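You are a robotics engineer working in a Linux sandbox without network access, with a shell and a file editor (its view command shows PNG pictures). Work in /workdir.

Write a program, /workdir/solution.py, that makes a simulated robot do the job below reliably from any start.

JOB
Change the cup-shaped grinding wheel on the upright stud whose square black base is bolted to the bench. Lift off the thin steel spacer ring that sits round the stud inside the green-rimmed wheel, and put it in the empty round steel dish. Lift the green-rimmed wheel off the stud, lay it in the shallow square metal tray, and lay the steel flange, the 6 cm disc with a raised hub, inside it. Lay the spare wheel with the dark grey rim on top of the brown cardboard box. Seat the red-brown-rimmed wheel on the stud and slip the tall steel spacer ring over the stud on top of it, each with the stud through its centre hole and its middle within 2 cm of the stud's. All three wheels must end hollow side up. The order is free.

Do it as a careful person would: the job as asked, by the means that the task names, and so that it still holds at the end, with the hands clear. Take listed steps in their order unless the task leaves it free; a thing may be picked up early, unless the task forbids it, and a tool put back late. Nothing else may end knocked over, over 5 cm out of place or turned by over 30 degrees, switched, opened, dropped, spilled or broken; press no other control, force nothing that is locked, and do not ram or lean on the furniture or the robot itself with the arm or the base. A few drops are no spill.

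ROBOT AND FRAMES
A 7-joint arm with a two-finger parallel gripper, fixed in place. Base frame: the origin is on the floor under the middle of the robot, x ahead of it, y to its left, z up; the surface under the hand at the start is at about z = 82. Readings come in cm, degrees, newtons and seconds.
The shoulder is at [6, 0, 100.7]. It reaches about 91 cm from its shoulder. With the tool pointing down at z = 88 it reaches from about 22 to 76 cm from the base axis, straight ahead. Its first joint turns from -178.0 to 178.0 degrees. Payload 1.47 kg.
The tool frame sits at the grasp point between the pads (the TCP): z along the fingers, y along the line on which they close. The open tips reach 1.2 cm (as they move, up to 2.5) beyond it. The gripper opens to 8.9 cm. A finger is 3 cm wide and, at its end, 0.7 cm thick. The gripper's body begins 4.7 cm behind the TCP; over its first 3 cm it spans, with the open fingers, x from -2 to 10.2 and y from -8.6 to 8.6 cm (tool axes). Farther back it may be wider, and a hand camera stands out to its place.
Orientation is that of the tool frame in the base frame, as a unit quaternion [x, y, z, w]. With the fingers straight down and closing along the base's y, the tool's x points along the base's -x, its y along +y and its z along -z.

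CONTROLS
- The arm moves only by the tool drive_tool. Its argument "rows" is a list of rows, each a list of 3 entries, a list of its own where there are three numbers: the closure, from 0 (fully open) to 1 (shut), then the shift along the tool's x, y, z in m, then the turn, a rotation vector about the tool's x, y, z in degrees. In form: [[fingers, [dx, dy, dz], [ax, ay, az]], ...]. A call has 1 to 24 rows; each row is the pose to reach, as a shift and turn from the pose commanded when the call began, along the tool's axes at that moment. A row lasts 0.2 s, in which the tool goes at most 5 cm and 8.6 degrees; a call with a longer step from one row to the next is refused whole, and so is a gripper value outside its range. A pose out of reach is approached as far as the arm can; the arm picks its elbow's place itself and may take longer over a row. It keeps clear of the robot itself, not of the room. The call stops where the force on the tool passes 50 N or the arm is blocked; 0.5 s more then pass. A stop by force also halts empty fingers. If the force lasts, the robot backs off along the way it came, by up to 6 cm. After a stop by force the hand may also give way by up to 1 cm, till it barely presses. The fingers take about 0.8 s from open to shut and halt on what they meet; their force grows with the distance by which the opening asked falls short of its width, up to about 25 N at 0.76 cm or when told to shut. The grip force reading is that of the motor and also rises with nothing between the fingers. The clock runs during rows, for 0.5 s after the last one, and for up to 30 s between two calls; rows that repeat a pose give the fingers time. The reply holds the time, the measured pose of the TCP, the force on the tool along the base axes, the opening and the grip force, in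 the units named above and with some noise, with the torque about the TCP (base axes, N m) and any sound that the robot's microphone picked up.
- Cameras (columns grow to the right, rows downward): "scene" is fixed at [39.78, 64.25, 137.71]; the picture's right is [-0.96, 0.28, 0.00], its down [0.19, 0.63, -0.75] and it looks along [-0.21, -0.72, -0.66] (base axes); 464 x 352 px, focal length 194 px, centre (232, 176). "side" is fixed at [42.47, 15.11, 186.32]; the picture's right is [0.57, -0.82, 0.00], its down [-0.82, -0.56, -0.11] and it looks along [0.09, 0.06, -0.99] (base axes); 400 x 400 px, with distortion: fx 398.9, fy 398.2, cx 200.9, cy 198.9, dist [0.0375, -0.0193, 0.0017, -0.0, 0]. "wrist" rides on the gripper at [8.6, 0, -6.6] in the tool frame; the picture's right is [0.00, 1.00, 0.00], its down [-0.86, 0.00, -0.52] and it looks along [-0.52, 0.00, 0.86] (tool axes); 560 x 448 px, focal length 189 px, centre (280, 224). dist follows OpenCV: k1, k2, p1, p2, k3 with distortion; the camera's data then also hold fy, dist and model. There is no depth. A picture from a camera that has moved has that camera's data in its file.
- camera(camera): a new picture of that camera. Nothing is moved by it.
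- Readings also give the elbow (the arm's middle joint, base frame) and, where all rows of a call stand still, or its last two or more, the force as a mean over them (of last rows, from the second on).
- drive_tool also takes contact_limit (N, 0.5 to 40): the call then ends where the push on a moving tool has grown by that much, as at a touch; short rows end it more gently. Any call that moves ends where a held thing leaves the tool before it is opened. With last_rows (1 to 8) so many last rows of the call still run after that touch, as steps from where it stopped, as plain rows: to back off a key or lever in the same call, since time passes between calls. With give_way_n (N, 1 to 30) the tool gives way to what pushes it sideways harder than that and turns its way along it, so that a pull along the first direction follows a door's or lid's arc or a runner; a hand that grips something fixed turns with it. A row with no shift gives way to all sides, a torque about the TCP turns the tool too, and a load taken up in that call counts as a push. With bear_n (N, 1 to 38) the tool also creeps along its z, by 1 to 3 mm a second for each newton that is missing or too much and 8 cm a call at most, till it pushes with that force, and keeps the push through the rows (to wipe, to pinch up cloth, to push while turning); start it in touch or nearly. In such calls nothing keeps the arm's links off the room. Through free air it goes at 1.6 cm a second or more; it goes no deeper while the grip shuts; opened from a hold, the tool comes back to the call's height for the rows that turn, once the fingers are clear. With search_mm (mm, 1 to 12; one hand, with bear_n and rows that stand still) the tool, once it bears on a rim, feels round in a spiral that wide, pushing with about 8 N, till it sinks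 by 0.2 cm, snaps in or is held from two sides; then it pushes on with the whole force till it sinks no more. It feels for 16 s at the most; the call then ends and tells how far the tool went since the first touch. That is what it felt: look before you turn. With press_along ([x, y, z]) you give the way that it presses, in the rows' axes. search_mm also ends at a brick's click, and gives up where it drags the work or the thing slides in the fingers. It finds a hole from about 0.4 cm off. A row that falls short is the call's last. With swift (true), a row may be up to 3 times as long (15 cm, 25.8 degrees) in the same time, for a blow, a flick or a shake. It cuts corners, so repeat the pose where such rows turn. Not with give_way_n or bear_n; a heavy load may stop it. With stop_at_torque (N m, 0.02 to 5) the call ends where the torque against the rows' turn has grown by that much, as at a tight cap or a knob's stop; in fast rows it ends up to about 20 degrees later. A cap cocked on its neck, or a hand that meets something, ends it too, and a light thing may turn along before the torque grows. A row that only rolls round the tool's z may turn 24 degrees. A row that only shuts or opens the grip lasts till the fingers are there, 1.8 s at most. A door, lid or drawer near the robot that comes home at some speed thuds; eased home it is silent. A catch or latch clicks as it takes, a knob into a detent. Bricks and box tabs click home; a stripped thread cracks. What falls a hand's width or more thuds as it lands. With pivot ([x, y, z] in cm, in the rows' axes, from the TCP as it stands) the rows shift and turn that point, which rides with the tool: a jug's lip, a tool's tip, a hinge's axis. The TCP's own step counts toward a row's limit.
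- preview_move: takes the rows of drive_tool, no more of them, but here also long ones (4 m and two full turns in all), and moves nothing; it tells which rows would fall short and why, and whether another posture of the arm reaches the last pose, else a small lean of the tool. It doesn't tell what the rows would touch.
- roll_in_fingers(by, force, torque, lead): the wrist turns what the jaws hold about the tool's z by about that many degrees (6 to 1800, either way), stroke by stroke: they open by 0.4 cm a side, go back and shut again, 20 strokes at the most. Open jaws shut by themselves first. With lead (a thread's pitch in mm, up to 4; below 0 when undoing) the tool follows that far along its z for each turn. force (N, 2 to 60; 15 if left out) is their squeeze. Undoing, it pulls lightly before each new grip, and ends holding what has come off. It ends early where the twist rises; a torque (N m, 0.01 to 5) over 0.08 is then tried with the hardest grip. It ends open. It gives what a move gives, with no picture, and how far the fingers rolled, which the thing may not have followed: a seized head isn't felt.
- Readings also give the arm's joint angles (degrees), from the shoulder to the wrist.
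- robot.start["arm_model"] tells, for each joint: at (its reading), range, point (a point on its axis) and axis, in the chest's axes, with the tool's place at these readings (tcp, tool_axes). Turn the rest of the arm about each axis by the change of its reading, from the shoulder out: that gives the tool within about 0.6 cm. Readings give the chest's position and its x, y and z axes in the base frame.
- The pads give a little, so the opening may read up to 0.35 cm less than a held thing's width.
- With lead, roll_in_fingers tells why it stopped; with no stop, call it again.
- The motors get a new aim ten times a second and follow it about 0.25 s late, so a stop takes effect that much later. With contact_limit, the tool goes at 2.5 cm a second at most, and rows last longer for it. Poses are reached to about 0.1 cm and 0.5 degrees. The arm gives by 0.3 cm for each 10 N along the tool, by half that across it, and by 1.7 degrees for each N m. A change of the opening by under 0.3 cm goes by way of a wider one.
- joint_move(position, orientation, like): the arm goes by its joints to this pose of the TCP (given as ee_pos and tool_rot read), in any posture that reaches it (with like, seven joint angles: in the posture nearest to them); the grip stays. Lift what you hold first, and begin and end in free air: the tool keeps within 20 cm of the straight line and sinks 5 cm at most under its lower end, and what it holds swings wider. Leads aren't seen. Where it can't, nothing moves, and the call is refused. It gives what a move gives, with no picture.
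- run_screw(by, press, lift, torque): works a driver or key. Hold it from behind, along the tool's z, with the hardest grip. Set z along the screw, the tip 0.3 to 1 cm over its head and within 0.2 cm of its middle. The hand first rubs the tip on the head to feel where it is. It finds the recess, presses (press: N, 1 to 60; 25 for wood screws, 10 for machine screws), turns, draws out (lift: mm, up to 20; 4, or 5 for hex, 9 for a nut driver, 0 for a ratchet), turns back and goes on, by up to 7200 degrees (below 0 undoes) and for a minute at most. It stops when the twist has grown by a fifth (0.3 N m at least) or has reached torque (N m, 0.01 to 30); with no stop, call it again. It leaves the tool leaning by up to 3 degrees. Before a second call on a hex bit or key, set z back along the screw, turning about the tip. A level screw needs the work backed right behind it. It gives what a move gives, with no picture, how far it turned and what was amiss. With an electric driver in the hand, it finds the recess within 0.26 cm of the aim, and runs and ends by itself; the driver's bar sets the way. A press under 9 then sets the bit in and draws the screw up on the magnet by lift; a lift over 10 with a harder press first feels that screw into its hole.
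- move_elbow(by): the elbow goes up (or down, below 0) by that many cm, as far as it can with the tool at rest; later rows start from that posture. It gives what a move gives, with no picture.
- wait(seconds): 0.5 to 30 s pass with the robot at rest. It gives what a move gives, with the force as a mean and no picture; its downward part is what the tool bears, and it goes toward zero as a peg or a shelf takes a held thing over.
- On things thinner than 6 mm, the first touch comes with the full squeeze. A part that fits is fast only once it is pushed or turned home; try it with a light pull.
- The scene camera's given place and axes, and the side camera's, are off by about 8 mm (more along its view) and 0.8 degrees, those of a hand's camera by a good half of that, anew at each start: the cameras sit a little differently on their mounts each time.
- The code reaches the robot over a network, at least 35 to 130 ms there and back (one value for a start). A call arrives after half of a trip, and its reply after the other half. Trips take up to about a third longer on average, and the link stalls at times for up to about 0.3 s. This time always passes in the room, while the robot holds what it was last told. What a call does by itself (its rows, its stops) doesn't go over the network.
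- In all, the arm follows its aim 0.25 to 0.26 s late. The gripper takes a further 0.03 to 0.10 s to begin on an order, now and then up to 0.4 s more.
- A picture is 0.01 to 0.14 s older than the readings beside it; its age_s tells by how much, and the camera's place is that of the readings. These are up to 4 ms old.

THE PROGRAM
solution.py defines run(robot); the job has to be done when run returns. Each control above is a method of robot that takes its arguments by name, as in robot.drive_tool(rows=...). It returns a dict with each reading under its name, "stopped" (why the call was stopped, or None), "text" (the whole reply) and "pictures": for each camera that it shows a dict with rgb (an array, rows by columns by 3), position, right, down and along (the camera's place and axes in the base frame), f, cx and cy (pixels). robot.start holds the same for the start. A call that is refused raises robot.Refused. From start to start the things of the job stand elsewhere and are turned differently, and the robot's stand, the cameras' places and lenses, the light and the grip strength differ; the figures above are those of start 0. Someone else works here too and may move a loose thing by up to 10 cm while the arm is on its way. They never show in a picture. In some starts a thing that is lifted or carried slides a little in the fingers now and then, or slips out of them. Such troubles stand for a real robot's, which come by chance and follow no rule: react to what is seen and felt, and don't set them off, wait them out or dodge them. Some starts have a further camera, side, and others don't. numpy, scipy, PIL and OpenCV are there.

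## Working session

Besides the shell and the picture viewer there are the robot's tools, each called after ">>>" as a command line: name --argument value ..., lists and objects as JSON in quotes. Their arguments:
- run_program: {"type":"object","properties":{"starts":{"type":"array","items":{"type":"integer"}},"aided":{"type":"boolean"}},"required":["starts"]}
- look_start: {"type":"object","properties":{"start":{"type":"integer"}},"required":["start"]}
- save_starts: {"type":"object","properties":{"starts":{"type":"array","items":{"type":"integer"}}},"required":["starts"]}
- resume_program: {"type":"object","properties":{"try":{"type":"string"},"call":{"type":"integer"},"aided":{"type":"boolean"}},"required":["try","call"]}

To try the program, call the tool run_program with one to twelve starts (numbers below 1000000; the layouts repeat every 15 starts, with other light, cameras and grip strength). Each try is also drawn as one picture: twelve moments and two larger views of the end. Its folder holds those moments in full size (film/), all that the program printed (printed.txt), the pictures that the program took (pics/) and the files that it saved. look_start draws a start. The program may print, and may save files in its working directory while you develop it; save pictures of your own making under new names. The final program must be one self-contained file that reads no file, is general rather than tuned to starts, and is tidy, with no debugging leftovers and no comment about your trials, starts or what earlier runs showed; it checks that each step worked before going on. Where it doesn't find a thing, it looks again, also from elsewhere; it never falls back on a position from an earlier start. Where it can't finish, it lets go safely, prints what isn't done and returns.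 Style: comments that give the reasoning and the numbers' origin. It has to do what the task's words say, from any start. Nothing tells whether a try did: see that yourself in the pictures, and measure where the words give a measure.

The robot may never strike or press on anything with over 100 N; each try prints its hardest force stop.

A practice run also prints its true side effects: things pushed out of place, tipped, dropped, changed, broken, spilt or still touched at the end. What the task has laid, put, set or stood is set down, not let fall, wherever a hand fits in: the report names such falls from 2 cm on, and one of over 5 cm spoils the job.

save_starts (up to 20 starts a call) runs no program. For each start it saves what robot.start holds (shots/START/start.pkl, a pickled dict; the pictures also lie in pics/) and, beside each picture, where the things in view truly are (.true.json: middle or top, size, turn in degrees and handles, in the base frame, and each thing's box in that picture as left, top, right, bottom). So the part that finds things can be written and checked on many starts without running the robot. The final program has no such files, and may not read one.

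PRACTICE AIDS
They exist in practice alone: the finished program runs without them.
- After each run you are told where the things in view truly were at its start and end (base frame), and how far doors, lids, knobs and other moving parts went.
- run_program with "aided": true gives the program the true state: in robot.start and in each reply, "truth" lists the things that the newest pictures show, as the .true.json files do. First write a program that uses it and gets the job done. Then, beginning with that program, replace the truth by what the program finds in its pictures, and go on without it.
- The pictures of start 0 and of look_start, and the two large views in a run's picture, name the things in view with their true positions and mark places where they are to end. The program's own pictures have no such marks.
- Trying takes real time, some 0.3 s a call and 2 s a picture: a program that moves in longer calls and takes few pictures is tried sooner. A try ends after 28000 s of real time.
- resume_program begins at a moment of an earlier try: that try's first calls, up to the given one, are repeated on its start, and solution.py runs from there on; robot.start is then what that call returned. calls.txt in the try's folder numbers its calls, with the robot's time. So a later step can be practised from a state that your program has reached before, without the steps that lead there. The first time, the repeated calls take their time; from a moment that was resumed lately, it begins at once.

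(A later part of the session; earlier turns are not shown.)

View /workdir/v/wrist0.png

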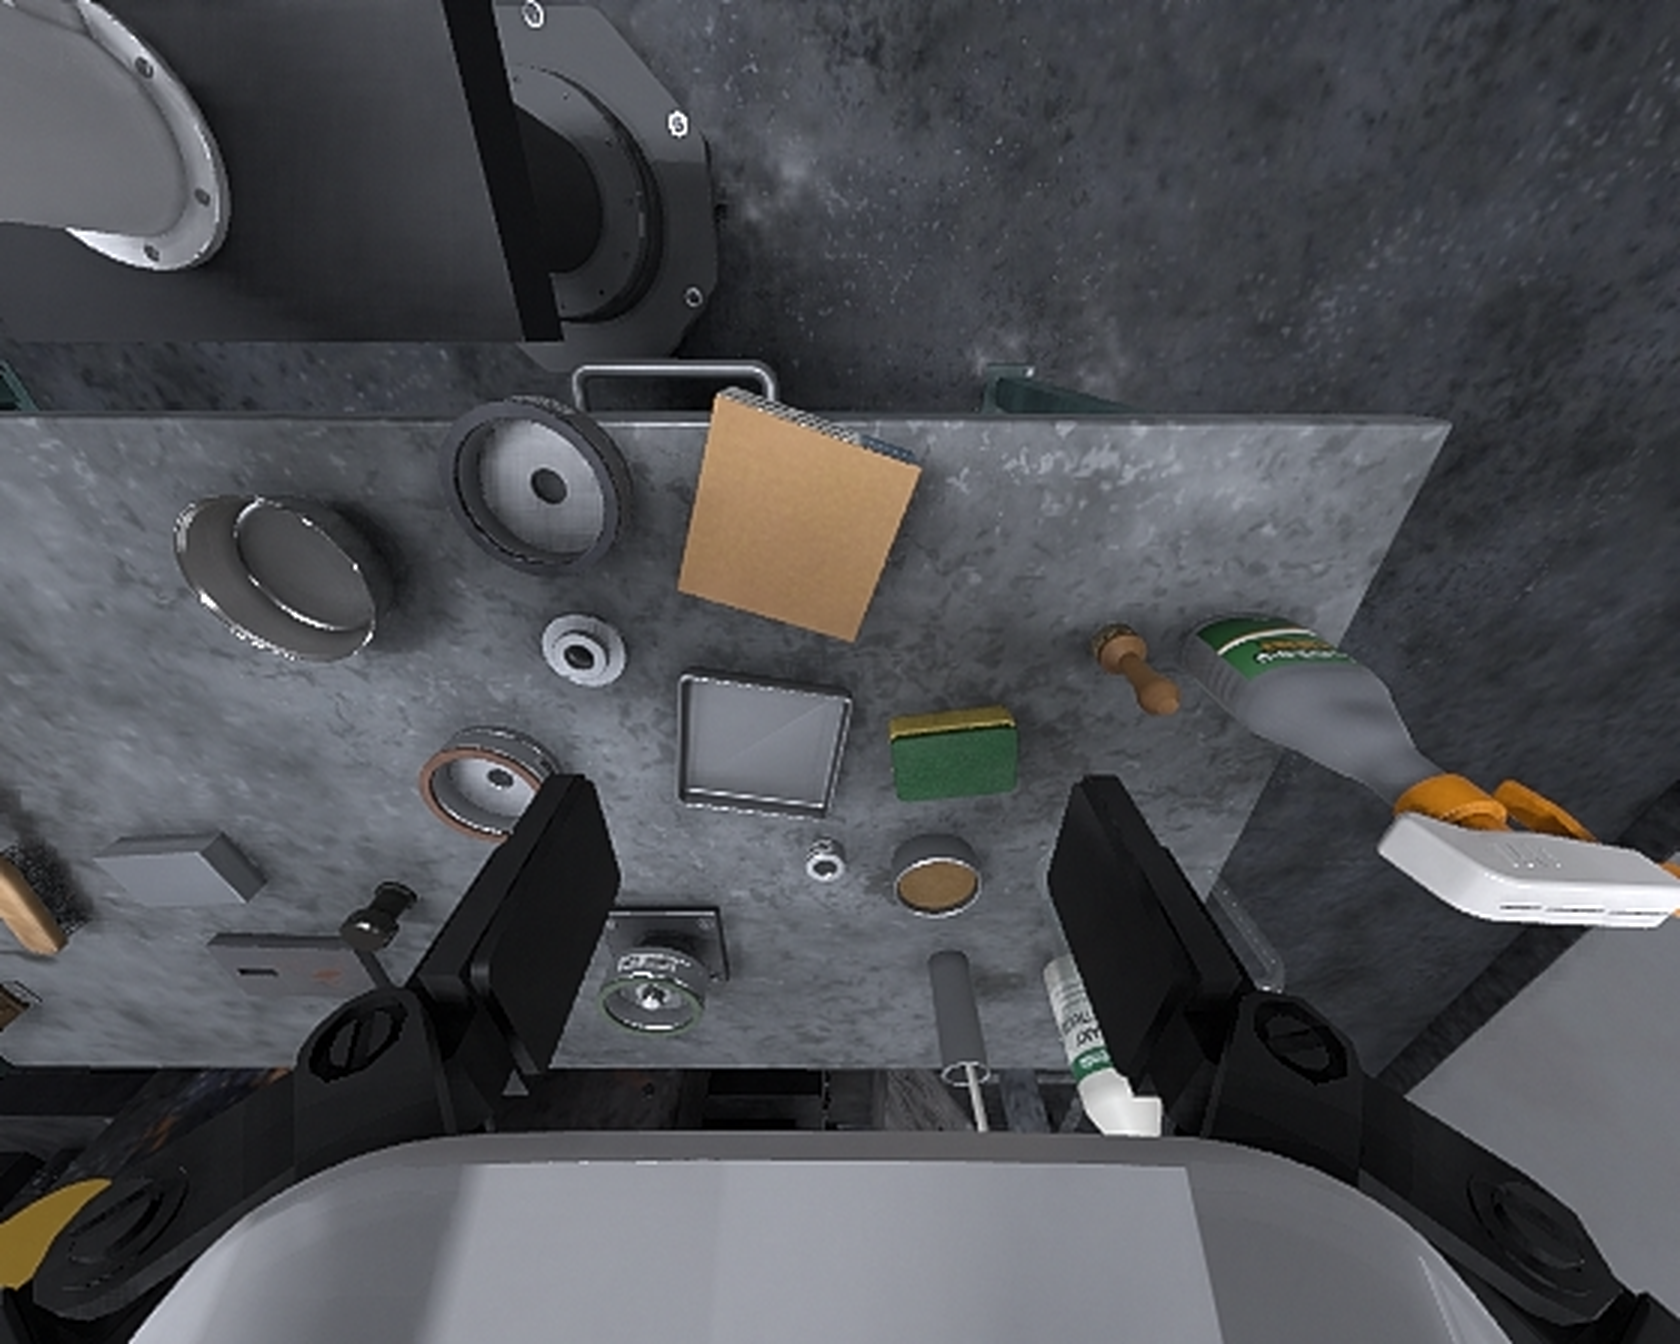

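```bash
cd /workdir; python3 -c "
from PIL import Image
for c,n in [('wrist',3),('scene',4),('side',4)]:
    ims=[Image.open(f'shots/{s}/pics/000_{c}.png') for s in range(15)]
    w,h=ims[0].size
    if c=='wrist':
        for k in range(0,15,9):
            M=Image.new('RGB',(w*3,h*3))
            for i,im in enumerate(ims[k:k+9]): M.paste(im,((i%3)*w,(i//3)*h))
            M.save(f'v/all_{c}{k}.png')
    else:
        M=Image.new('RGB',(w*4,h*4))
        for i,im in enumerate(ims): M.paste(im,((i%4)*w,(i//4)*h))
        M.save(f'v/all_{c}.png')
"
```

```text
(no output)
```

View /workdir/v/all_wrist0.png

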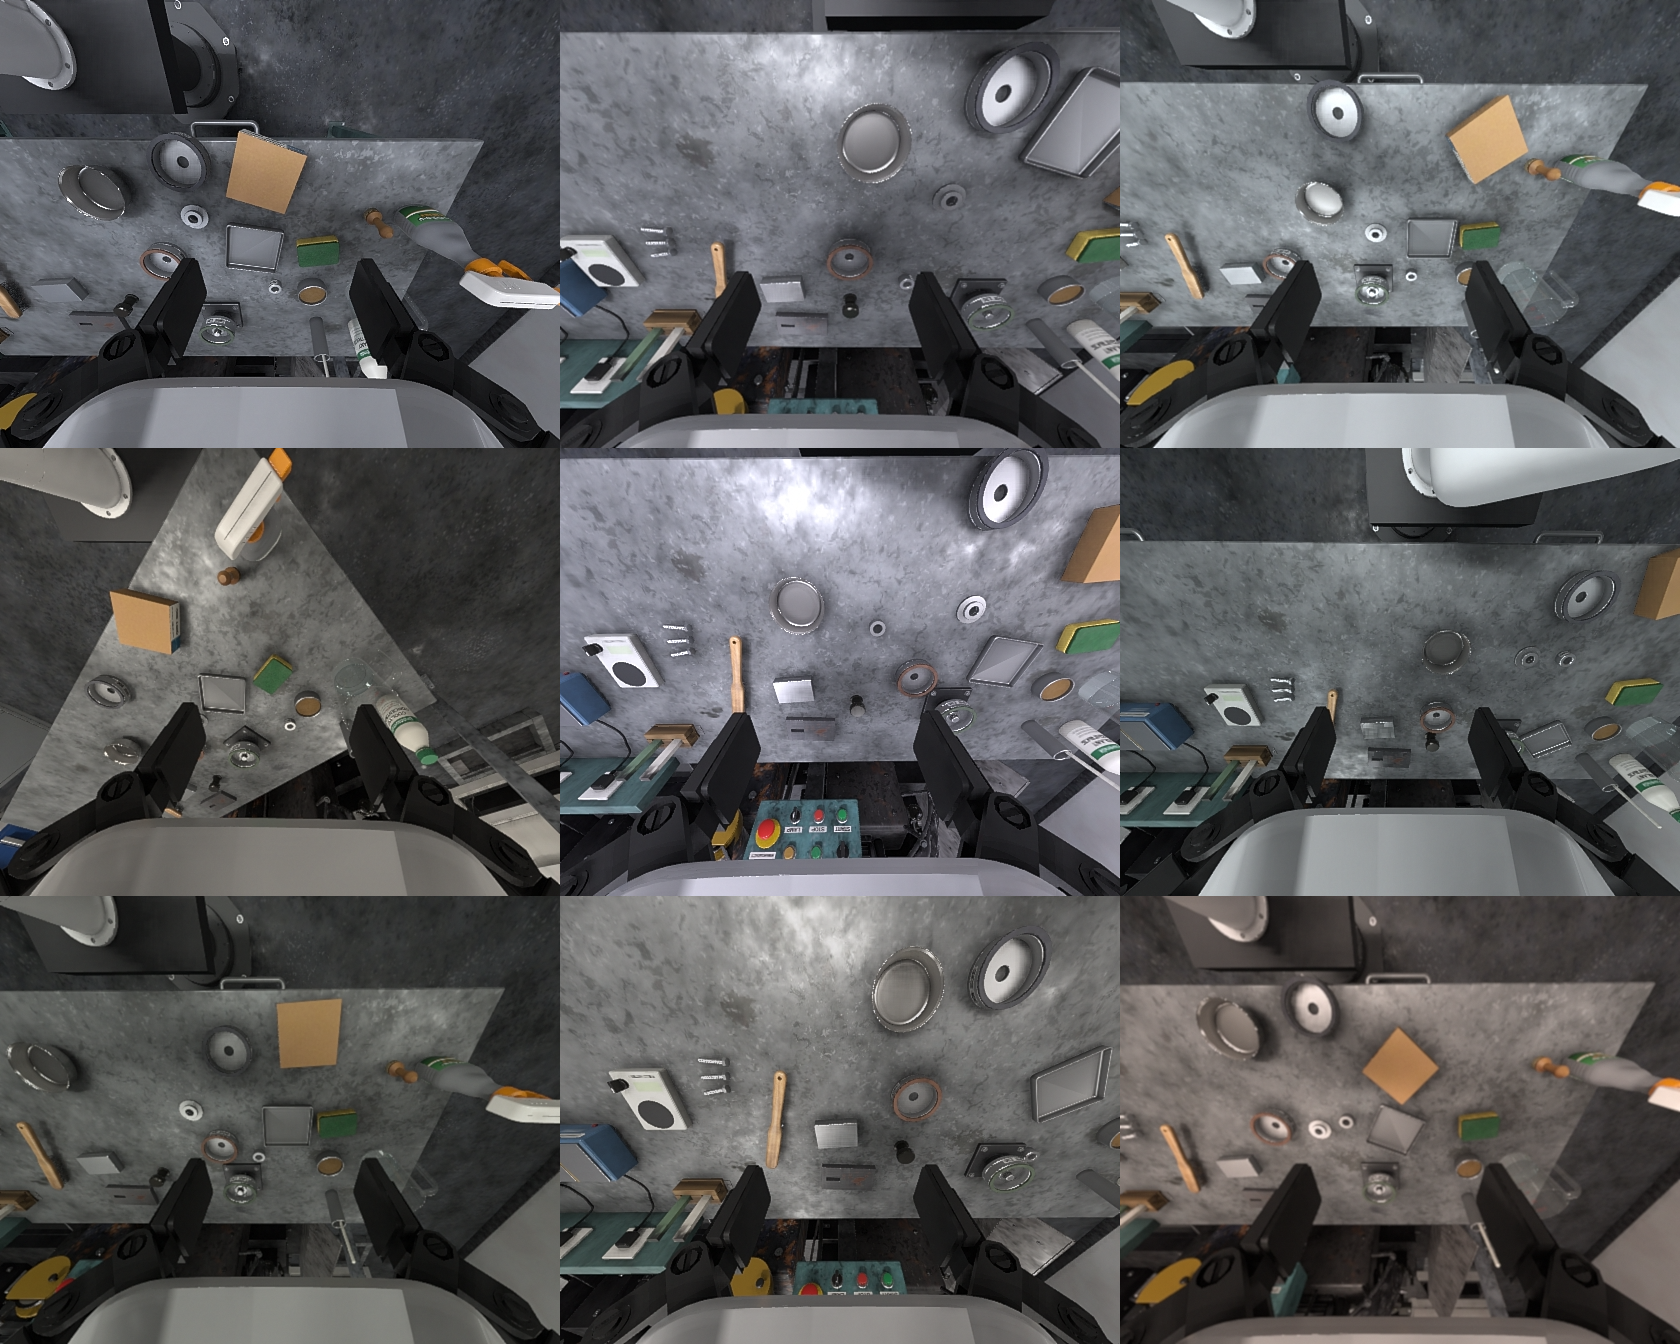

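View /workdir/v/all_side.png

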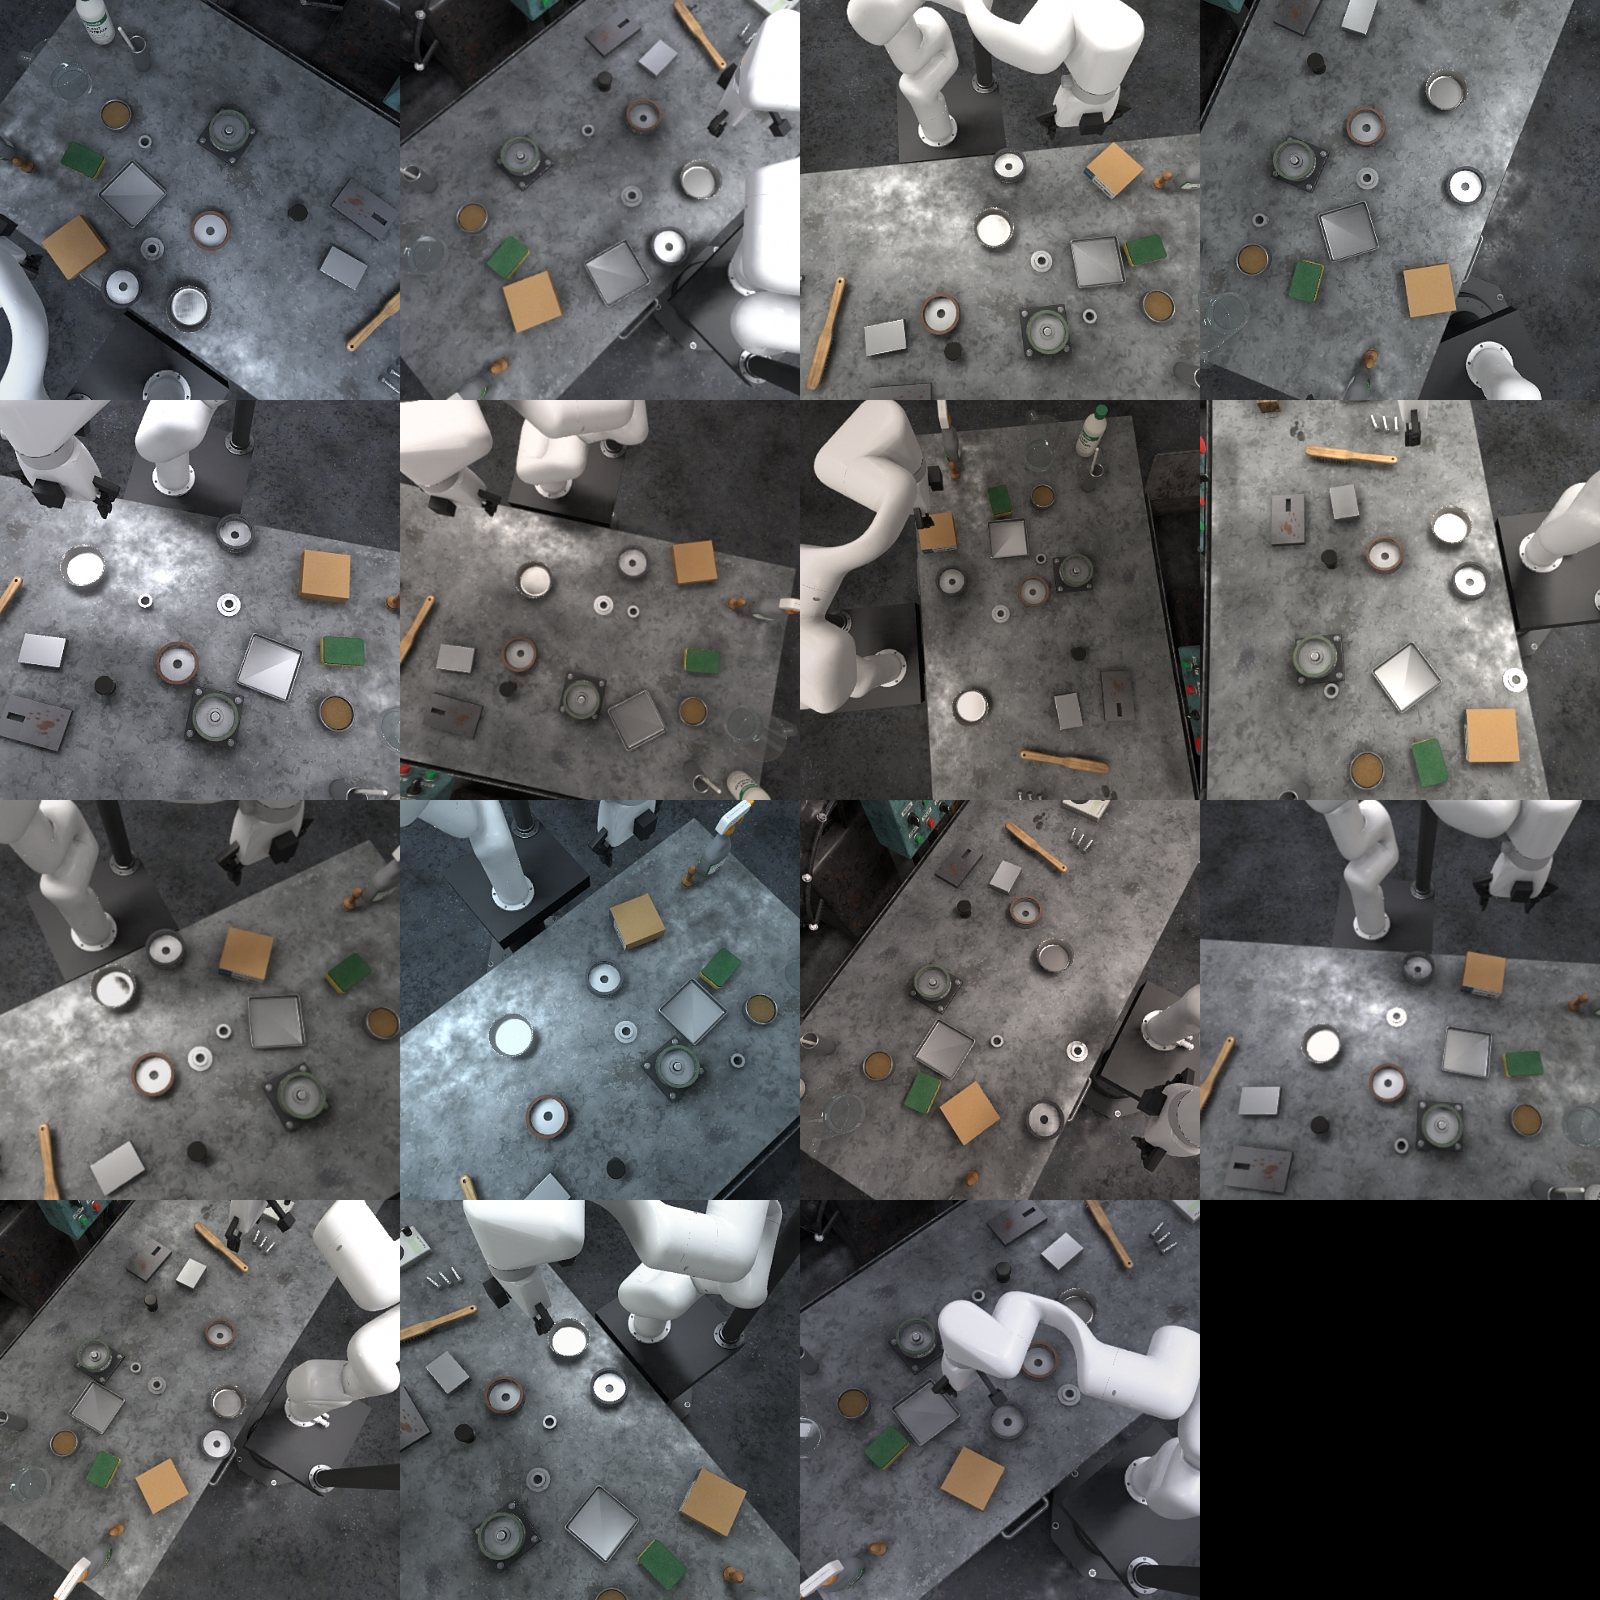

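View /workdir/v/all_scene.png

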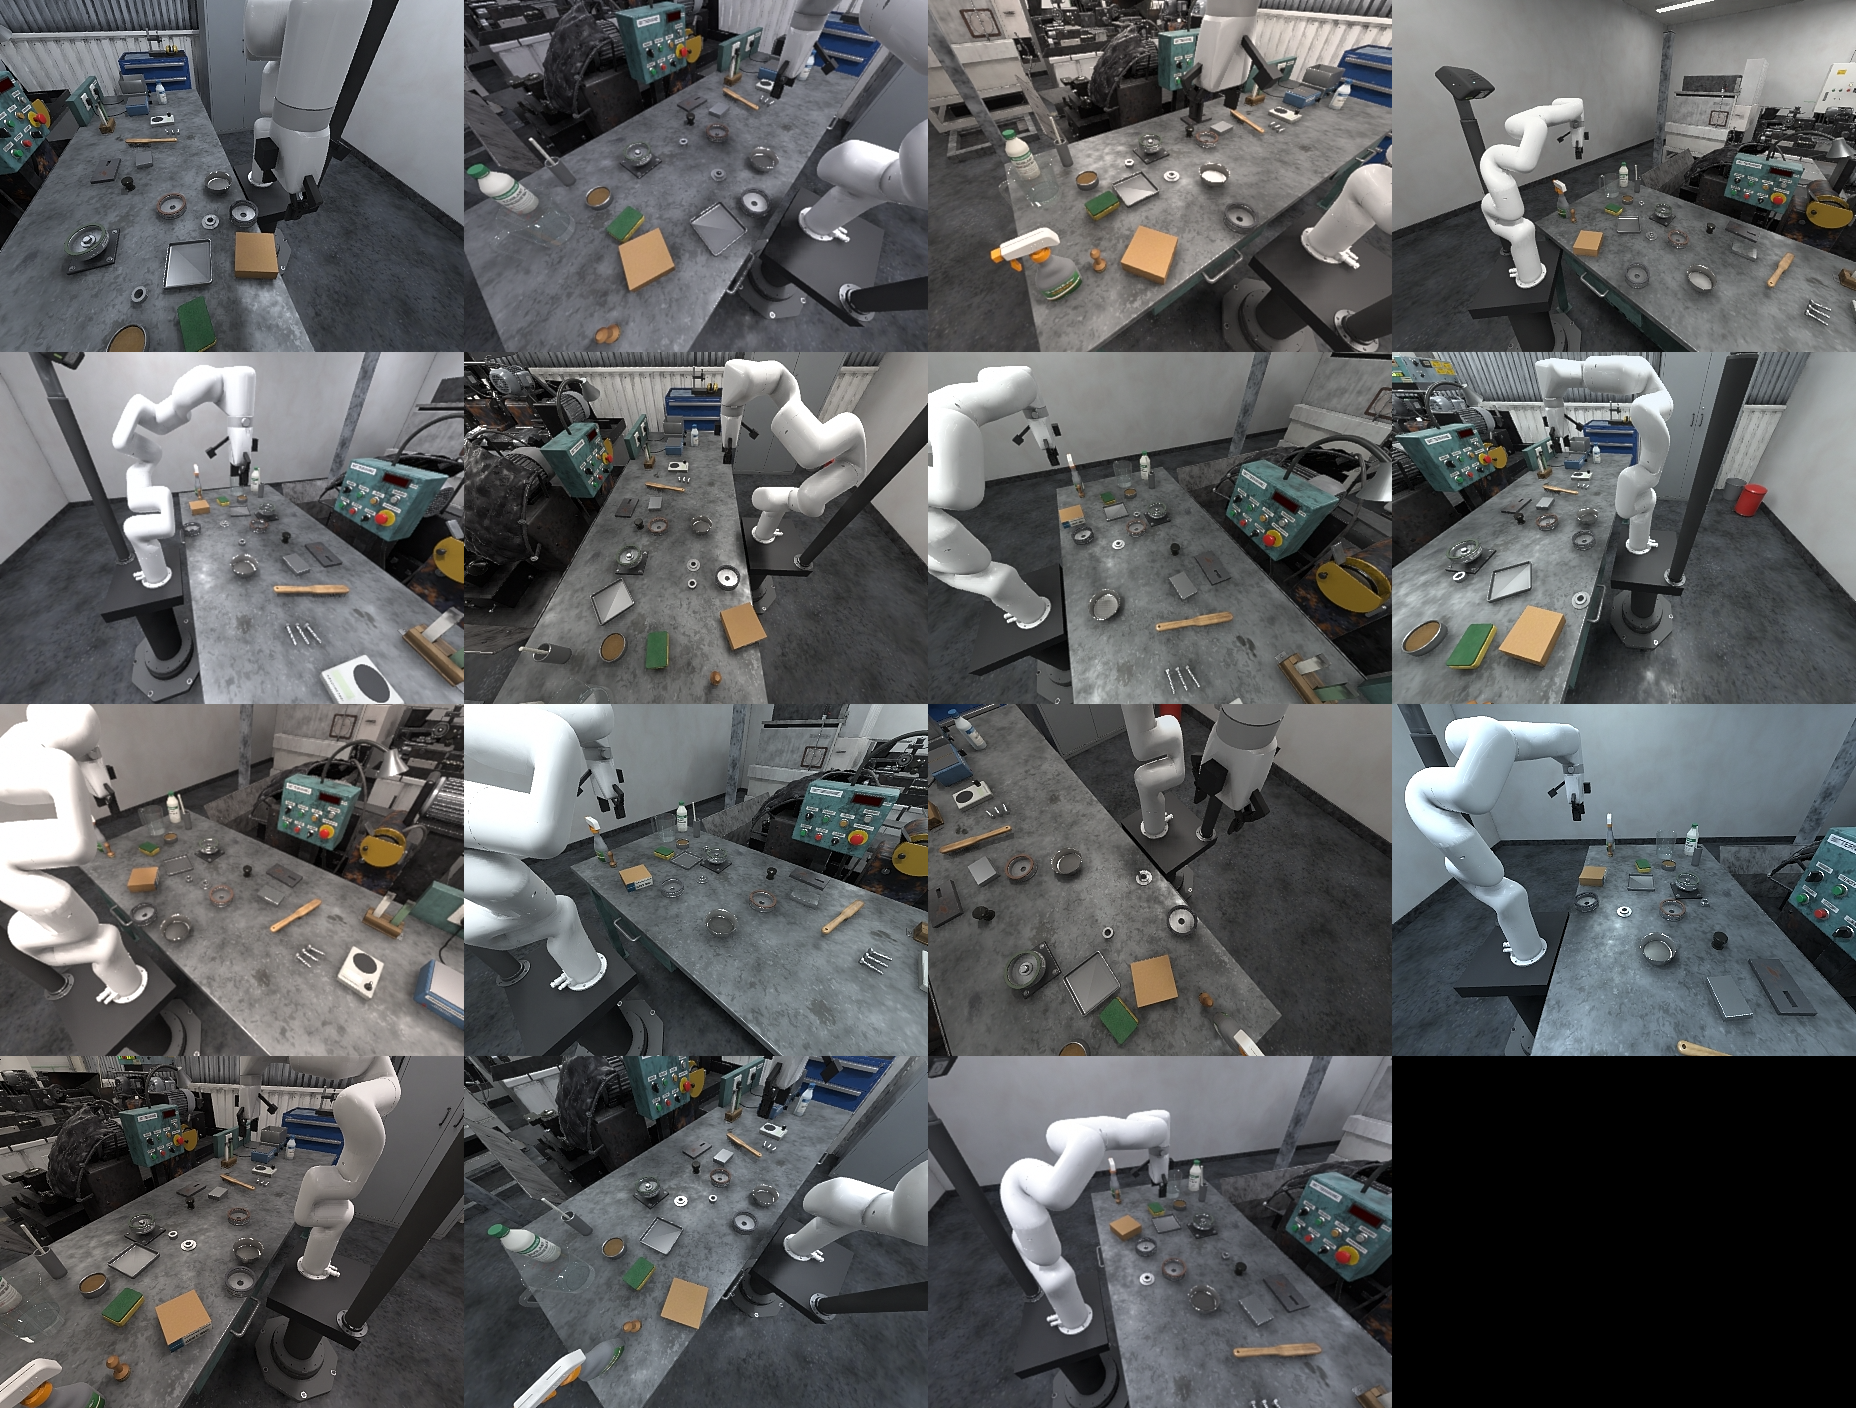

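```bash
cd /workdir; cat > c.py <<'E'
import pickle, numpy as np
from scipy.spatial.transform import Rotation as Ro
np.set_printoptions(precision=3,suppress=True)
for s in range(15):
    d=pickle.load(open(f'shots/{s}/start.pkl','rb'))
    R=Ro.from_quat(d['tool_rot']).as_matrix(); w=d['pictures']['wrist']
    print(s,R.T@(w['position']-d['ee_pos']),R.T@w['along'],R.T@w['right'],w['f'],w['cx'],w['cy'],[k for k in w if k not in('position','right','down','along','f','cx','cy','rgb','age_s')], d['grip_width'], d['arm_model']['range'][1:4:2], d['arm_model']['point'][0])
E
python3 c.py; python3 -c "
from PIL import Image
ims=[Image.open(f'shots/{s}/pics/000_wrist.png') for s in range(9,15)]
w,h=ims[0].size
M=Image.new('RGB',(w*3,h*2))
for i,im in enumerate(ims): M.paste(im,((i%3)*w,(i//3)*h))
M.save('v/a.png')"
```

```text
0 [ 8.63 -0.04 -6.65] [-0.516 -0.003  0.857] [-0.003  1.     0.001] 189.4 280.0 224.0 [] 8.89 [[-116.0, 118.0], [-3.0, 181.0]] [6.0, 0.0, 0.0]
1 [ 8.57 -0.02 -6.65] [-0.518  0.001  0.856] [-0.001  1.    -0.001] 189.4 280.0 224.0 [] 8.87 [[-116.0, 118.0], [-3.0, 181.0]] [6.0, 0.0, 0.0]
2 [ 8.72  0.01 -6.63] [-0.517  0.     0.856] [-0.001  1.    -0.   ] 189.4 280.0 224.0 [] 8.87 [[-116.0, 118.0], [-3.0, 181.0]] [6.0, 0.0, 0.0]
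3 [ 8.59 -0.06 -6.64] [-0.519  0.001  0.855] [ 0.     1.    -0.001] 189.4 280.0 224.0 [] 8.88 [[-116.0, 118.0], [-3.0, 181.0]] [6.0, 0.0, 0.0]
4 [ 8.78 -0.02 -6.63] [-0.516 -0.001  0.856] [0.    1.    0.001] 189.4 280.0 224.0 [] 8.88 [[-116.0, 118.0], [-3.0, 181.0]] [6.0, 0.0, 0.0]
5 [ 8.63  0.08 -6.62] [-0.517  0.002  0.856] [ 0.002  1.    -0.001] 189.4 280.0 224.0 [] 8.88 [[-116.0, 118.0], [-3.0, 181.0]] [6.0, 0.0, 0.0]
6 [ 8.58 -0.02 -6.63] [-0.517  0.001  0.856] [ 0.     1.    -0.001] 189.4 280.0 224.0 [] 8.86 [[-116.0, 118.0], [-3.0, 181.0]] [6.0, 0.0, 0.0]
7 [ 8.61 -0.06 -6.65] [-0.517  0.     0.856] [0. 1. 0.] 189.4 280.0 224.0 [] 8.9 [[-116.0, 118.0], [-3.0, 181.0]] [6.0, 0.0, 0.0]
8 [ 8.54  0.05 -6.65] [-0.518 -0.001  0.856] [-0.001  1.     0.001] 189.4 280.0 224.0 [] 8.9 [[-116.0, 118.0], [-3.0, 181.0]] [6.0, 0.0, 0.0]
9 [ 8.57  0.07 -6.64] [-0.516 -0.001  0.857] [-0.001  1.     0.   ] 189.4 280.0 224.0 [] 8.88 [[-116.0, 118.0], [-3.0, 181.0]] [6.0, 0.0, 0.0]
10 [ 8.61  0.07 -6.64] [-0.518  0.003  0.855] [ 0.     1.    -0.003] 189.4 280.0 224.0 [] 8.86 [[-116.0, 118.0], [-3.0, 181.0]] [6.0, 0.0, 0.0]
11 [ 8.65  0.07 -6.63] [-0.516  0.001  0.857] [-0.001  1.    -0.002] 189.4 280.0 224.0 [] 8.9 [[-116.0, 118.0], [-3.0, 181.0]] [6.0, 0.0, 0.0]
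12 [ 8.59 -0.01 -6.66] [-0.517 -0.     0.856] [0.001 1.    0.001] 189.4 280.0 224.0 [] 8.89 [[-116.0, 118.0], [-3.0, 181.0]] [6.0, 0.0, 0.0]
13 [ 8.61  -0.067 -6.64 ] [-0.518 -0.     0.856] [-0.001  1.    -0.   ] 189.4 280.0 224.0 [] 8.9 [[-116.0, 118.0], [-3.0, 181.0]] [6.0, 0.0, 0.0]
14 [ 8.65  0.06 -6.63] [-0.516  0.001  0.857] [-0.001  1.    -0.001] 189.4 280.0 224.0 [] 8.89 [[-116.0, 118.0], [-3.0, 181.0]] [6.0, 0.0, 0.0]
```

View /workdir/v/a.png

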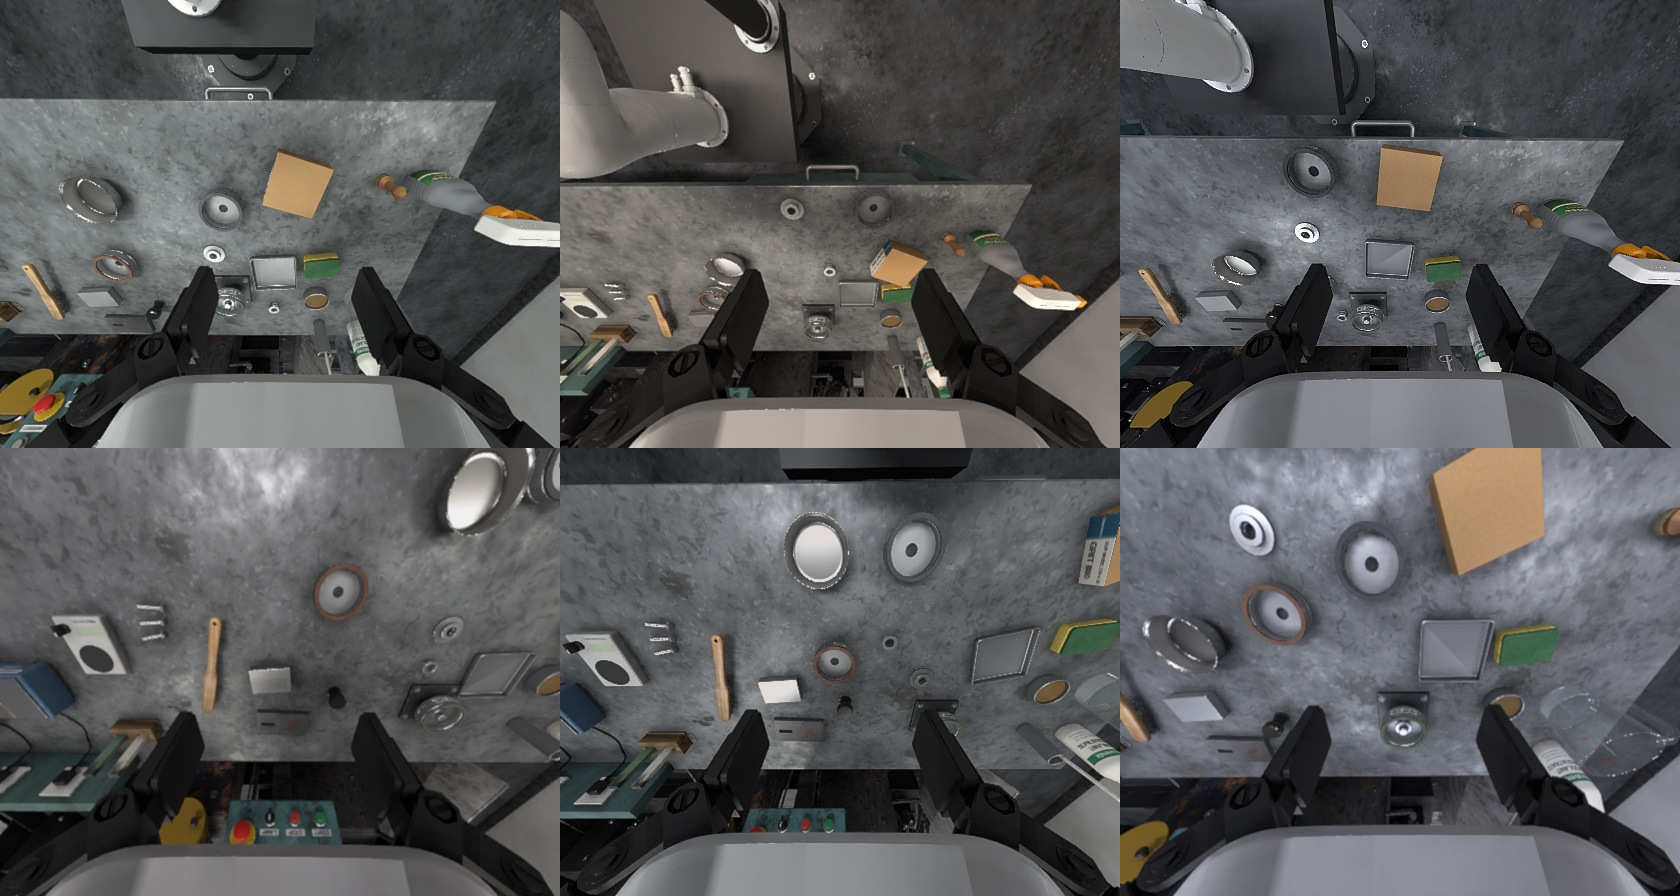

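```bash
cd /workdir; mkdir -p dev; cat > solution.py <<'E'
import numpy as np, pickle, time
from scipy.spatial.transform import Rotation as Ro
SH=np.array([6.,0.])
def frame(yaw,tilt):
    a,t=np.radians(yaw),np.radians(tilt)
    h=np.array([np.cos(a),np.sin(a),0]); up=np.array([0,0,1.])
    x=np.cos(t)*h+np.sin(t)*up; z=np.sin(t)*h-np.cos(t)*up
    return np.column_stack([x,np.cross(z,x),z])
class A:
    def __init__(s,robot): s.r=robot; s.last=robot.start; s.grip=0; s.log=[]
    def pose(s): return np.array(s.last['ee_pos']),Ro.from_quat(s.last['tool_rot']).as_matrix()
    def go(s,p,R,grip=None,step=4.0,**kw):
        if grip is not None: s.grip=grip
        while True:
            p0,R0=s.pose()
            d=R0.T@(np.array(p)-p0); w=Ro.from_matrix(R0.T@R).as_rotvec(degrees=True)
            n=max(1,int(np.ceil(max(np.linalg.norm(d)/step,np.linalg.norm(w)/7))))
            rows=[[s.grip,list(d*k/n/100),list(w*k/n)] for k in range(1,min(n,24)+1)]
            t=time.time(); s.last=s.r.drive_tool(rows=rows,**kw)
            p1,R1=s.pose()
            print('go',np.round(p,2),'err',np.round(p1-p,2),np.round(Ro.from_matrix(R1.T@R).as_rotvec(degrees=True),2),s.last['stopped'],s.last['joint angles'],list(s.last.get('pictures',{})),round(time.time()-t,2))
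            if n<=24 or s.last['stopped']: return
    def shot(s,tag):
        t=time.time(); r=s.r.camera(camera='wrist')
        w=r['pictures']['wrist']
        s.log.append(dict(tag=tag,pic={k:w[k] for k in w},ee=s.last['ee_pos'],q=s.last['tool_rot'],r={k:r[k] for k in r if k not in('pictures',)}))
        print('shot',tag,round(time.time()-t,2),list(r),w['position'],w['age_s'])
def campose(c,yaw,tilt):
    R=frame(yaw,tilt); return np.array(c)-R@[8.6,0,-6.6],R
def run(robot):
    a=A(robot)
    T=robot.start['truth']
    if isinstance(T,dict): T=T['things']
    print(T[:2])
    p,R=a.pose(); a.go([p[0],p[1],120],R)
    print(a.last['text'])
    for i,az in enumerate([45,10,-25]):
        c=[6+48*np.cos(np.radians(az)),48*np.sin(np.radians(az)),124]
        p,R=campose(c,az,31)
        if i==0:
            a.last=robot.joint_move(position=list(p),orientation=list(Ro.from_matrix(R).as_quat()),like=[az,-20,0,70,0,60,0])
            print(a.last['text'])
        a.go(p,R); a.shot('survey')
    for t in T:
        if t['name'] in('cup wheel','steel parts dish','wheel flange','weighing tray','wheel box') or (t['name']=='spacer ring' and t['size'][2]>1):
            x,y,_=t['centre']; top=t['foot_top_z'][1]; az=np.degrees(np.arctan2(y,x-6))
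            p,R=a.pose(); a.go([p[0],p[1],105],R)
            p,R=campose([x,y,top+16],az,31); a.go([p[0],p[1],105],R); a.go(p,R); a.shot(t['name'])
            if t['name'] in('cup wheel','wheel flange'):
                p,R=campose([x+8*np.cos(np.radians(az)),y+8*np.sin(np.radians(az)),top+14],az,15); a.go(p,R); a.shot(t['name'])
    pickle.dump(a.log,open('log.pkl','wb'))
E
```

```text
(no output)
```

>>> run_program --starts '[0]' --aided true

```text
start 0: the program ran to its end; ended at 55 s after 48 calls; force stops 0; side effects: none; picture: runs/002_start0/film.png
truly, at the start (base frame, cm): spacer ring middle [71.0, 25.0, 87.3], turned -90.0 degrees; steel parts dish middle [29.0, 8.4, 84.1], turned 153.0 degrees; cup wheel middle [71.0, 25.0, 87.6], turned -90.0 degrees; weighing tray middle [44.3, 36.7, 82.9], turned 171.0 degrees; wheel flange middle [35.6, 24.4, 82.8], turned 103.0 degrees; cup wheel middle [23.8, 25.0, 83.6], turned -90.0 degrees; wheel box middle [25.5, 40.3, 84.2], turned -108.0 degrees; cup wheel middle [47.7, 14.7, 83.6], turned -178.0 degrees; mounting stud seat top [71.0, 25.0, 86.0], turned -90.0 degrees; spacer ring middle [57.3, 41.8, 83.0], turned -57.0 degrees; felt dauber middle [35.0, 63.0, 86.2], turned -90.0 degrees; sponge middle [44.3, 52.0, 83.6]; degreaser bottle trigger middle [35.0, 75.9, 100.0], turned to -0.0 degrees (shut 0.0, open 20.0); degreaser bottle middle [35.0, 72.8, 93.2], turned -90.0 degrees; left bench drawer middle [37.3, 31.0, 70.9], slid to 0.0 (shut 0.0, open 36.0)
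truly, at the end (base frame, cm): spacer ring middle [71.0, 25.0, 87.3], turned -90.0 degrees; steel parts dish middle [29.0, 8.4, 84.1], turned 153.0 degrees; cup wheel middle [71.0, 25.0, 87.6], turned -90.0 degrees; weighing tray middle [44.3, 36.7, 82.9], turned 171.0 degrees; wheel flange middle [35.6, 24.4, 82.8], turned 103.0 degrees; cup wheel middle [23.8, 25.0, 83.6], turned -90.0 degrees; wheel box middle [25.5, 40.3, 84.2], turned -108.0 degrees; cup wheel middle [47.7, 14.7, 83.6], turned -178.0 degrees; mounting stud seat top [71.0, 25.0, 86.0], turned -90.0 degrees; spacer ring middle [57.3, 41.8, 83.0], turned -57.0 degrees; oil pad tin middle [58.8, 52.0, 83.5], turned -90.0 degrees; sponge middle [44.3, 52.0, 83.6]; mixing stick middle [73.3, 55.1, 93.4], turned -90.0 degrees; steel pot middle [74.8, 55.0, 87.5], turned -90.0 degrees; left bench drawer middle [37.3, 31.0, 70.9], slid to 0.0 (shut 0.0, open 36.0); measuring jug middle [58.8, 68.0, 89.2], turned 110.0 degrees
truly, parts that move: degreaser bottle trigger turns from 0 (shut) to 20 (open) degrees: -0 at the start, -0 to -0 on the way, -0 at the end; left bench drawer slides from 0 (shut) to 360 (open) mm: 0 at the start, 0 to 0 on the way, 0 at the end; near grinder main switch turns from 0 (shut) to 90 (open) degrees: 0 at the start, 0 to 0 on the way, 0 at the end; near grinder start button slides from 0 (shut) to 4 (open) mm: -0 at the start, -0 to -0 on the way, -0 at the end
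34.4, -25.5] [] 0.61
shot wheel flange 0.53 ['stopped', 'text', 'taken', 'truth', 'pictures'] [41.77 29.36 97.64] 0.026
go [ 36.62  25.25 105.  ] err [-0.11  0.04  0.07] [ 0.15 -0.07  0.02] None [-10.0, -38.0, 38.4, 132.8, 29.1, 65.5, -23.4] [] 0.9
go [ 21.5   21.76 105.  ] err [0.29 0.03 0.08] [ 0.27 -0.01  0.25] None [14.3, -80.2, 21.4, 159.9, 38.1, 72.8, -34.3] [] 0.82
go [21.5  21.76 91.21] err [-0.13 -0.19 -0.14] [-0.42  0.13  0.06] None [91.9, -97.7, -49.8, 181.1, -68.7, 72.6, 39.8] [] 1.4
shot cup wheel 0.73 ['stopped', 'text', 'taken', 'truth', 'pictures'] [ 23.79  24.83 101.17] 0.025
go [24.61 26.14 90.7 ] err [0.05 0.32 0.01] [ 0.15  0.2  -0.16] None [118.8, -69.2, -58.2, 158.1, -64.7, 71.7, 48.3] [] 0.55
shot cup wheel 0.5 ['stopped', 'text', 'taken', 'truth', 'pictures'] [28.57 31.86 99.24] 0.038
go [ 24.66  26.46 105.  ] err [ 0.08 -0.35 -0.37] [ 0.   -0.25  0.  ] None [122.6, -67.3, -39.5, 140.8, -46.9, 87.9, 43.7] [] 0.84
go [ 23.77  36.72 105.  ] err [0.06 0.04 0.17] [-0.19  0.5   0.02] None [132.0, -62.1, -47.3, 141.5, -61.3, 67.6, 44.7] [] 0.65
go [23.77 36.72 92.41] err [-0.15  0.01  0.27] [ 0.17 -0.27 -0.02] None [130.6, -60.0, -65.0, 154.2, -81.4, 52.1, 54.6] [] 0.84
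shot wheel box 0.68 ['stopped', 'text', 'taken', 'truth', 'pictures'] [ 25.33  40.23 102.85] 0.03
go [ 23.62  36.73 105.  ] err [ 0.01  0.12 -0.2 ] [-0.08  0.11  0.08] None [131.8, -62.2, -47.4, 142.5, -62.4, 66.7, 45.6] [] 0.65
go [ 43.95  13.38 105.  ] err [-0.16 -0.24  0.09] [-0.03  0.02 -0.31] None [97.4, -74.9, -47.4, 142.1, -70.2, 81.2, 50.3] [] 1.28
go [43.95 13.38 91.21] err [ 0.03 -0.11 -0.18] [-0.01  0.05  0.05] None [93.3, -79.1, -69.6, 155.6, -92.2, 69.5, 55.9] [] 0.8
shot cup wheel 0.69 ['stopped', 'text', 'taken', 'truth', 'pictures'] [ 47.81  14.54 101.14] 0.033
go [49.02 15.17 90.7 ] err [ 0.06  0.24 -0.03] [-0.06  0.19  0.2 ] None [113.2, -71.2, -74.8, 133.1, -77.4, 78.1, 50.2] [] 0.68
shot cup wheel 0.55 ['stopped', 'text', 'taken', 'truth', 'pictures'] [55.4 17.6 99.3] 0.023
go [ 49.08  15.41 105.  ] err [ 0.06 -0.27  0.13] [-0.09 -0.13 -0.01] None [115.4, -64.2, -58.7, 118.5, -62.4, 91.0, 44.5] [] 0.86
go [ 54.22  39.29 105.  ] err [-0.23  0.17 -0.04] [ 0.38  0.07 -0.28] None [151.5, -59.5, -77.7, 102.1, -78.0, 70.6, 42.1] [] 1.12
go [54.22 39.29 89.91] err [ 0.28  0.18 -0.13] [-0.07 -0.31  0.01] None [151.4, -67.7, -92.2, 111.5, -93.7, 57.9, 50.3] [] 0.92
shot spacer ring 0.99 ['stopped', 'text', 'taken', 'truth', 'pictures'] [57.58 41.88 99.98] 0.022
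```

```bash
cd /workdir; ls runs/002_start0 runs/002_start0/pics | head -30; sed -n 2,45p runs/002_start0/printed.txt | cut -c1-220; cat > dev/mont.py <<'E'
import sys, numpy as np, cv2
def mont(ims,cols,path,scale=1):
    ims=[cv2.resize(i,None,fx=scale,fy=scale,interpolation=cv2.INTER_CUBIC if scale>1 else cv2.INTER_AREA) if scale!=1 else i for i in ims]
    ims=[np.dstack([i]*3) if i.ndim==2 else i for i in ims]
    h=max(i.shape[0] for i in ims); w=max(i.shape[1] for i in ims)
    M=np.zeros((h*((len(ims)+cols-1)//cols),w*cols,3),np.uint8)
    for k,i in enumerate(ims): M[(k//cols)*h:(k//cols)*h+i.shape[0],(k%cols)*w:(k%cols)*w+i.shape[1]]=i
    cv2.imwrite(path,M[:,:,::-1])
E
python3 -c "
import sys; sys.path.insert(0,'dev')
from mont import *
import pickle
L=pickle.load(open('runs/002_start0/log.pkl','rb'))
print([l['tag'] for l in L])
mont([l['pic']['rgb'] for l in L[:3]],3,'v/a.png')
mont([l['pic']['rgb'][140:310,195:365] for l in L[3:]],4,'v/b.png',2.5)
"
```

```text
runs/002_start0:
calls.txt
film
film.png
log.pkl
pics
printed.txt
solution.py

runs/002_start0/pics:
000_scene.json
000_scene.png
000_side.json
000_side.png
000_wrist.json
000_wrist.png
004_wrist.json
004_wrist.png
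007_wrist.json
007_wrist.png
009_wrist.json
009_wrist.png
014_wrist.json
014_wrist.png
019_wrist.json
019_wrist.png
021_wrist.json
021_wrist.png
026_wrist.json
026_wrist.png
go [ 23.83  42.93 120.  ] err [ 0.19  0.13 -0.04] [0.11 0.   0.  ] None [66.2, 4.1, 1.1, 73.2, -0.1, 102.6, -112.6] [] 0.77
clock: 1.2
ee_pos: [24.02, 43.06, 119.96]
tool_rot: [0.0, 1.0, 0.001, 0.0]
ft_force: [0.4, 0.3, 0.0]
wrist_torque: [-0.01, 0.05, -0.01]
grip_width: 8.89
gripper_force: 0.0
joint angles: [66.2, 4.1, 1.1, 73.2, -0.1, 102.6, -112.6]
elbow: [9.04, 7.03, 129.51]
joints allow a turn about the tool's z of: [280.0, -60.0]
chest position: [-0.02, 0.0, 100.69]
chest axes: [[1.0, 0.0, 0.0], [0.0, 1.0, 0.0], [0.0, 0.0, 1.0]]
clock: 3.7
ee_pos: [37.15, 31.17, 113.92]
tool_rot: [0.89, 0.369, 0.246, -0.101]
ft_force: [-0.8, -0.3, 0.3]
wrist_torque: [-0.01, 0.0, 0.03]
grip_width: 8.89
gripper_force: 0.0
joint angles: [-8.1, -41.0, 37.3, 126.6, 37.3, 60.3, -28.0]
elbow: [-9.4, 5.35, 125.37]
chest position: [-0.02, 0.0, 100.69]
chest axes: [[1.0, 0.0, 0.0], [0.0, 1.0, 0.0], [0.0, 0.0, 1.0]]
go [ 37.13  31.13 113.91] err [-0.03 -0.07 -0.05] [-0.02  0.1   0.03] None [-8.0, -41.1, 37.0, 126.8, 37.3, 60.3, -28.0] [] 0.45
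shot survey 0.98 ['stopped', 'text', 'taken', 'truth', 'pictures'] [ 39.95  33.84 123.98] 0.043
go [ 49.36   7.65 113.91] err [-0.49  0.12 -0.05] [-0.25  0.1  -0.3 ] None [-28.6, -36.5, 28.4, 128.3, 27.0, 55.7, -19.9] [] 1.33
shot survey 0.86 ['stopped', 'text', 'taken', 'truth', 'pictures'] [ 52.84   8.28 123.98] 0.023
go [ 45.9  -18.61 113.91] err [ 0.19 -0.19  0.43] [-0.11 -0.24  0.27] None [-47.9, -31.5, 17.3, 127.7, 15.2, 52.1, -11.9] [] 1.05
shot survey 0.69 ['stopped', 'text', 'taken', 'truth', 'pictures'] [ 49.73 -20.54 124.46] 0.036
go [ 46.09 -18.8  105.  ] err [ 0.06 -0.02 -0.38] [ 0.11 -0.02  0.03] None [-46.6, -30.2, 19.7, 142.5, 18.4, 35.9, -14.0] [] 0.76
go [ 25.27   7.04 105.  ] err [ 0.15 -0.01 -0.04] [ 0.35 -0.05 -0.12] None [-8.5, -93.3, 9.9, 164.0, 23.2, 80.7, -24.3] [] 1.14
go [25.27  7.04 92.11] err [0.12 0.14 3.64] [-0.38 -0.05 -0.09] None [-8.8, -112.8, 19.0, 181.2, 33.9, 84.2, -27.2] [] 1.04
shot steel parts dish 0.57 ['stopped', 'text', 'taken', 'truth', 'pictures'] [ 29.14   8.45 105.93] 0.049
go [ 25.39   7.18 105.  ] err [-0.03  0.09 -0.22] [-0.16  0.1   0.07] None [-15.2, -94.6, 11.5, 163.8, 28.5, 83.8, -29.8] [] 0.87
go [ 67.29  23.57 105.  ] err [ 0.46 -0.36  0.3 ] [ 0.19 -0.    0.07] None [-20.3, 19.1, 47.0, 97.1, -22.4, 39.8, 13.7] [] 1.76
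go [67.29 23.57 95.21] err [ 0.03  0.31 -0.44] [-0.08 -0.18 -0.12] None [-16.1, 25.0, 40.6, 106.4, -33.9, 25.7, 23.4] [] 0.92
shot cup wheel 0.55 ['stopped', 'text', 'taken', 'truth', 'pictures'] [ 71.02  25.22 104.88] 0.024
go [72.31 25.5  94.7 ] err [-0.09 -0.07  0.26] [ 0.22 -0.03  0.02] None [-2.5, 44.1, 38.1, 69.0, -30.4, 60.8, 14.6] [] 0.76
shot cup wheel 0.85 ['stopped', 'text', 'taken', 'truth', 'pictures'] [ 78.46  27.77 103.56] 0.037
go [ 72.22  25.43 105.  ] err [-0.1   0.06 -0.03] [0. 0. 0.] None [3.2, 44.0, 37.4, 50.7, -27.8, 77.0, 10.6] [] 0.7
go [ 41.43  33.95 105.  ] err [-0.01 -0.14 -0.14] [ 0.05 -0.23 -0.01] None [-7.3, -27.6, 45.9, 133.1, 34.6, 38.8, -25.0] [] 1.58
go [41.43 33.95 89.71] err [ 0.27  0.13 -0.2 ] [-0.03  0.09 -0.18] None [-19.3, -5.2, 66.6, 146.0, 24.8, 5.7, -19.1] [] 1.42
shot weighing tray 0.72 ['stopped', 'text', 'taken', 'truth', 'pictures'] [44.64 36.76 99.65] 0.023
['survey', 'survey', 'survey', 'steel parts dish', 'cup wheel', 'cup wheel', 'weighing tray', 'wheel flange', 'wheel flange', 'cup wheel', 'cup wheel', 'wheel box', 'cup wheel', 'cup wheel', 'spacer ring']
```

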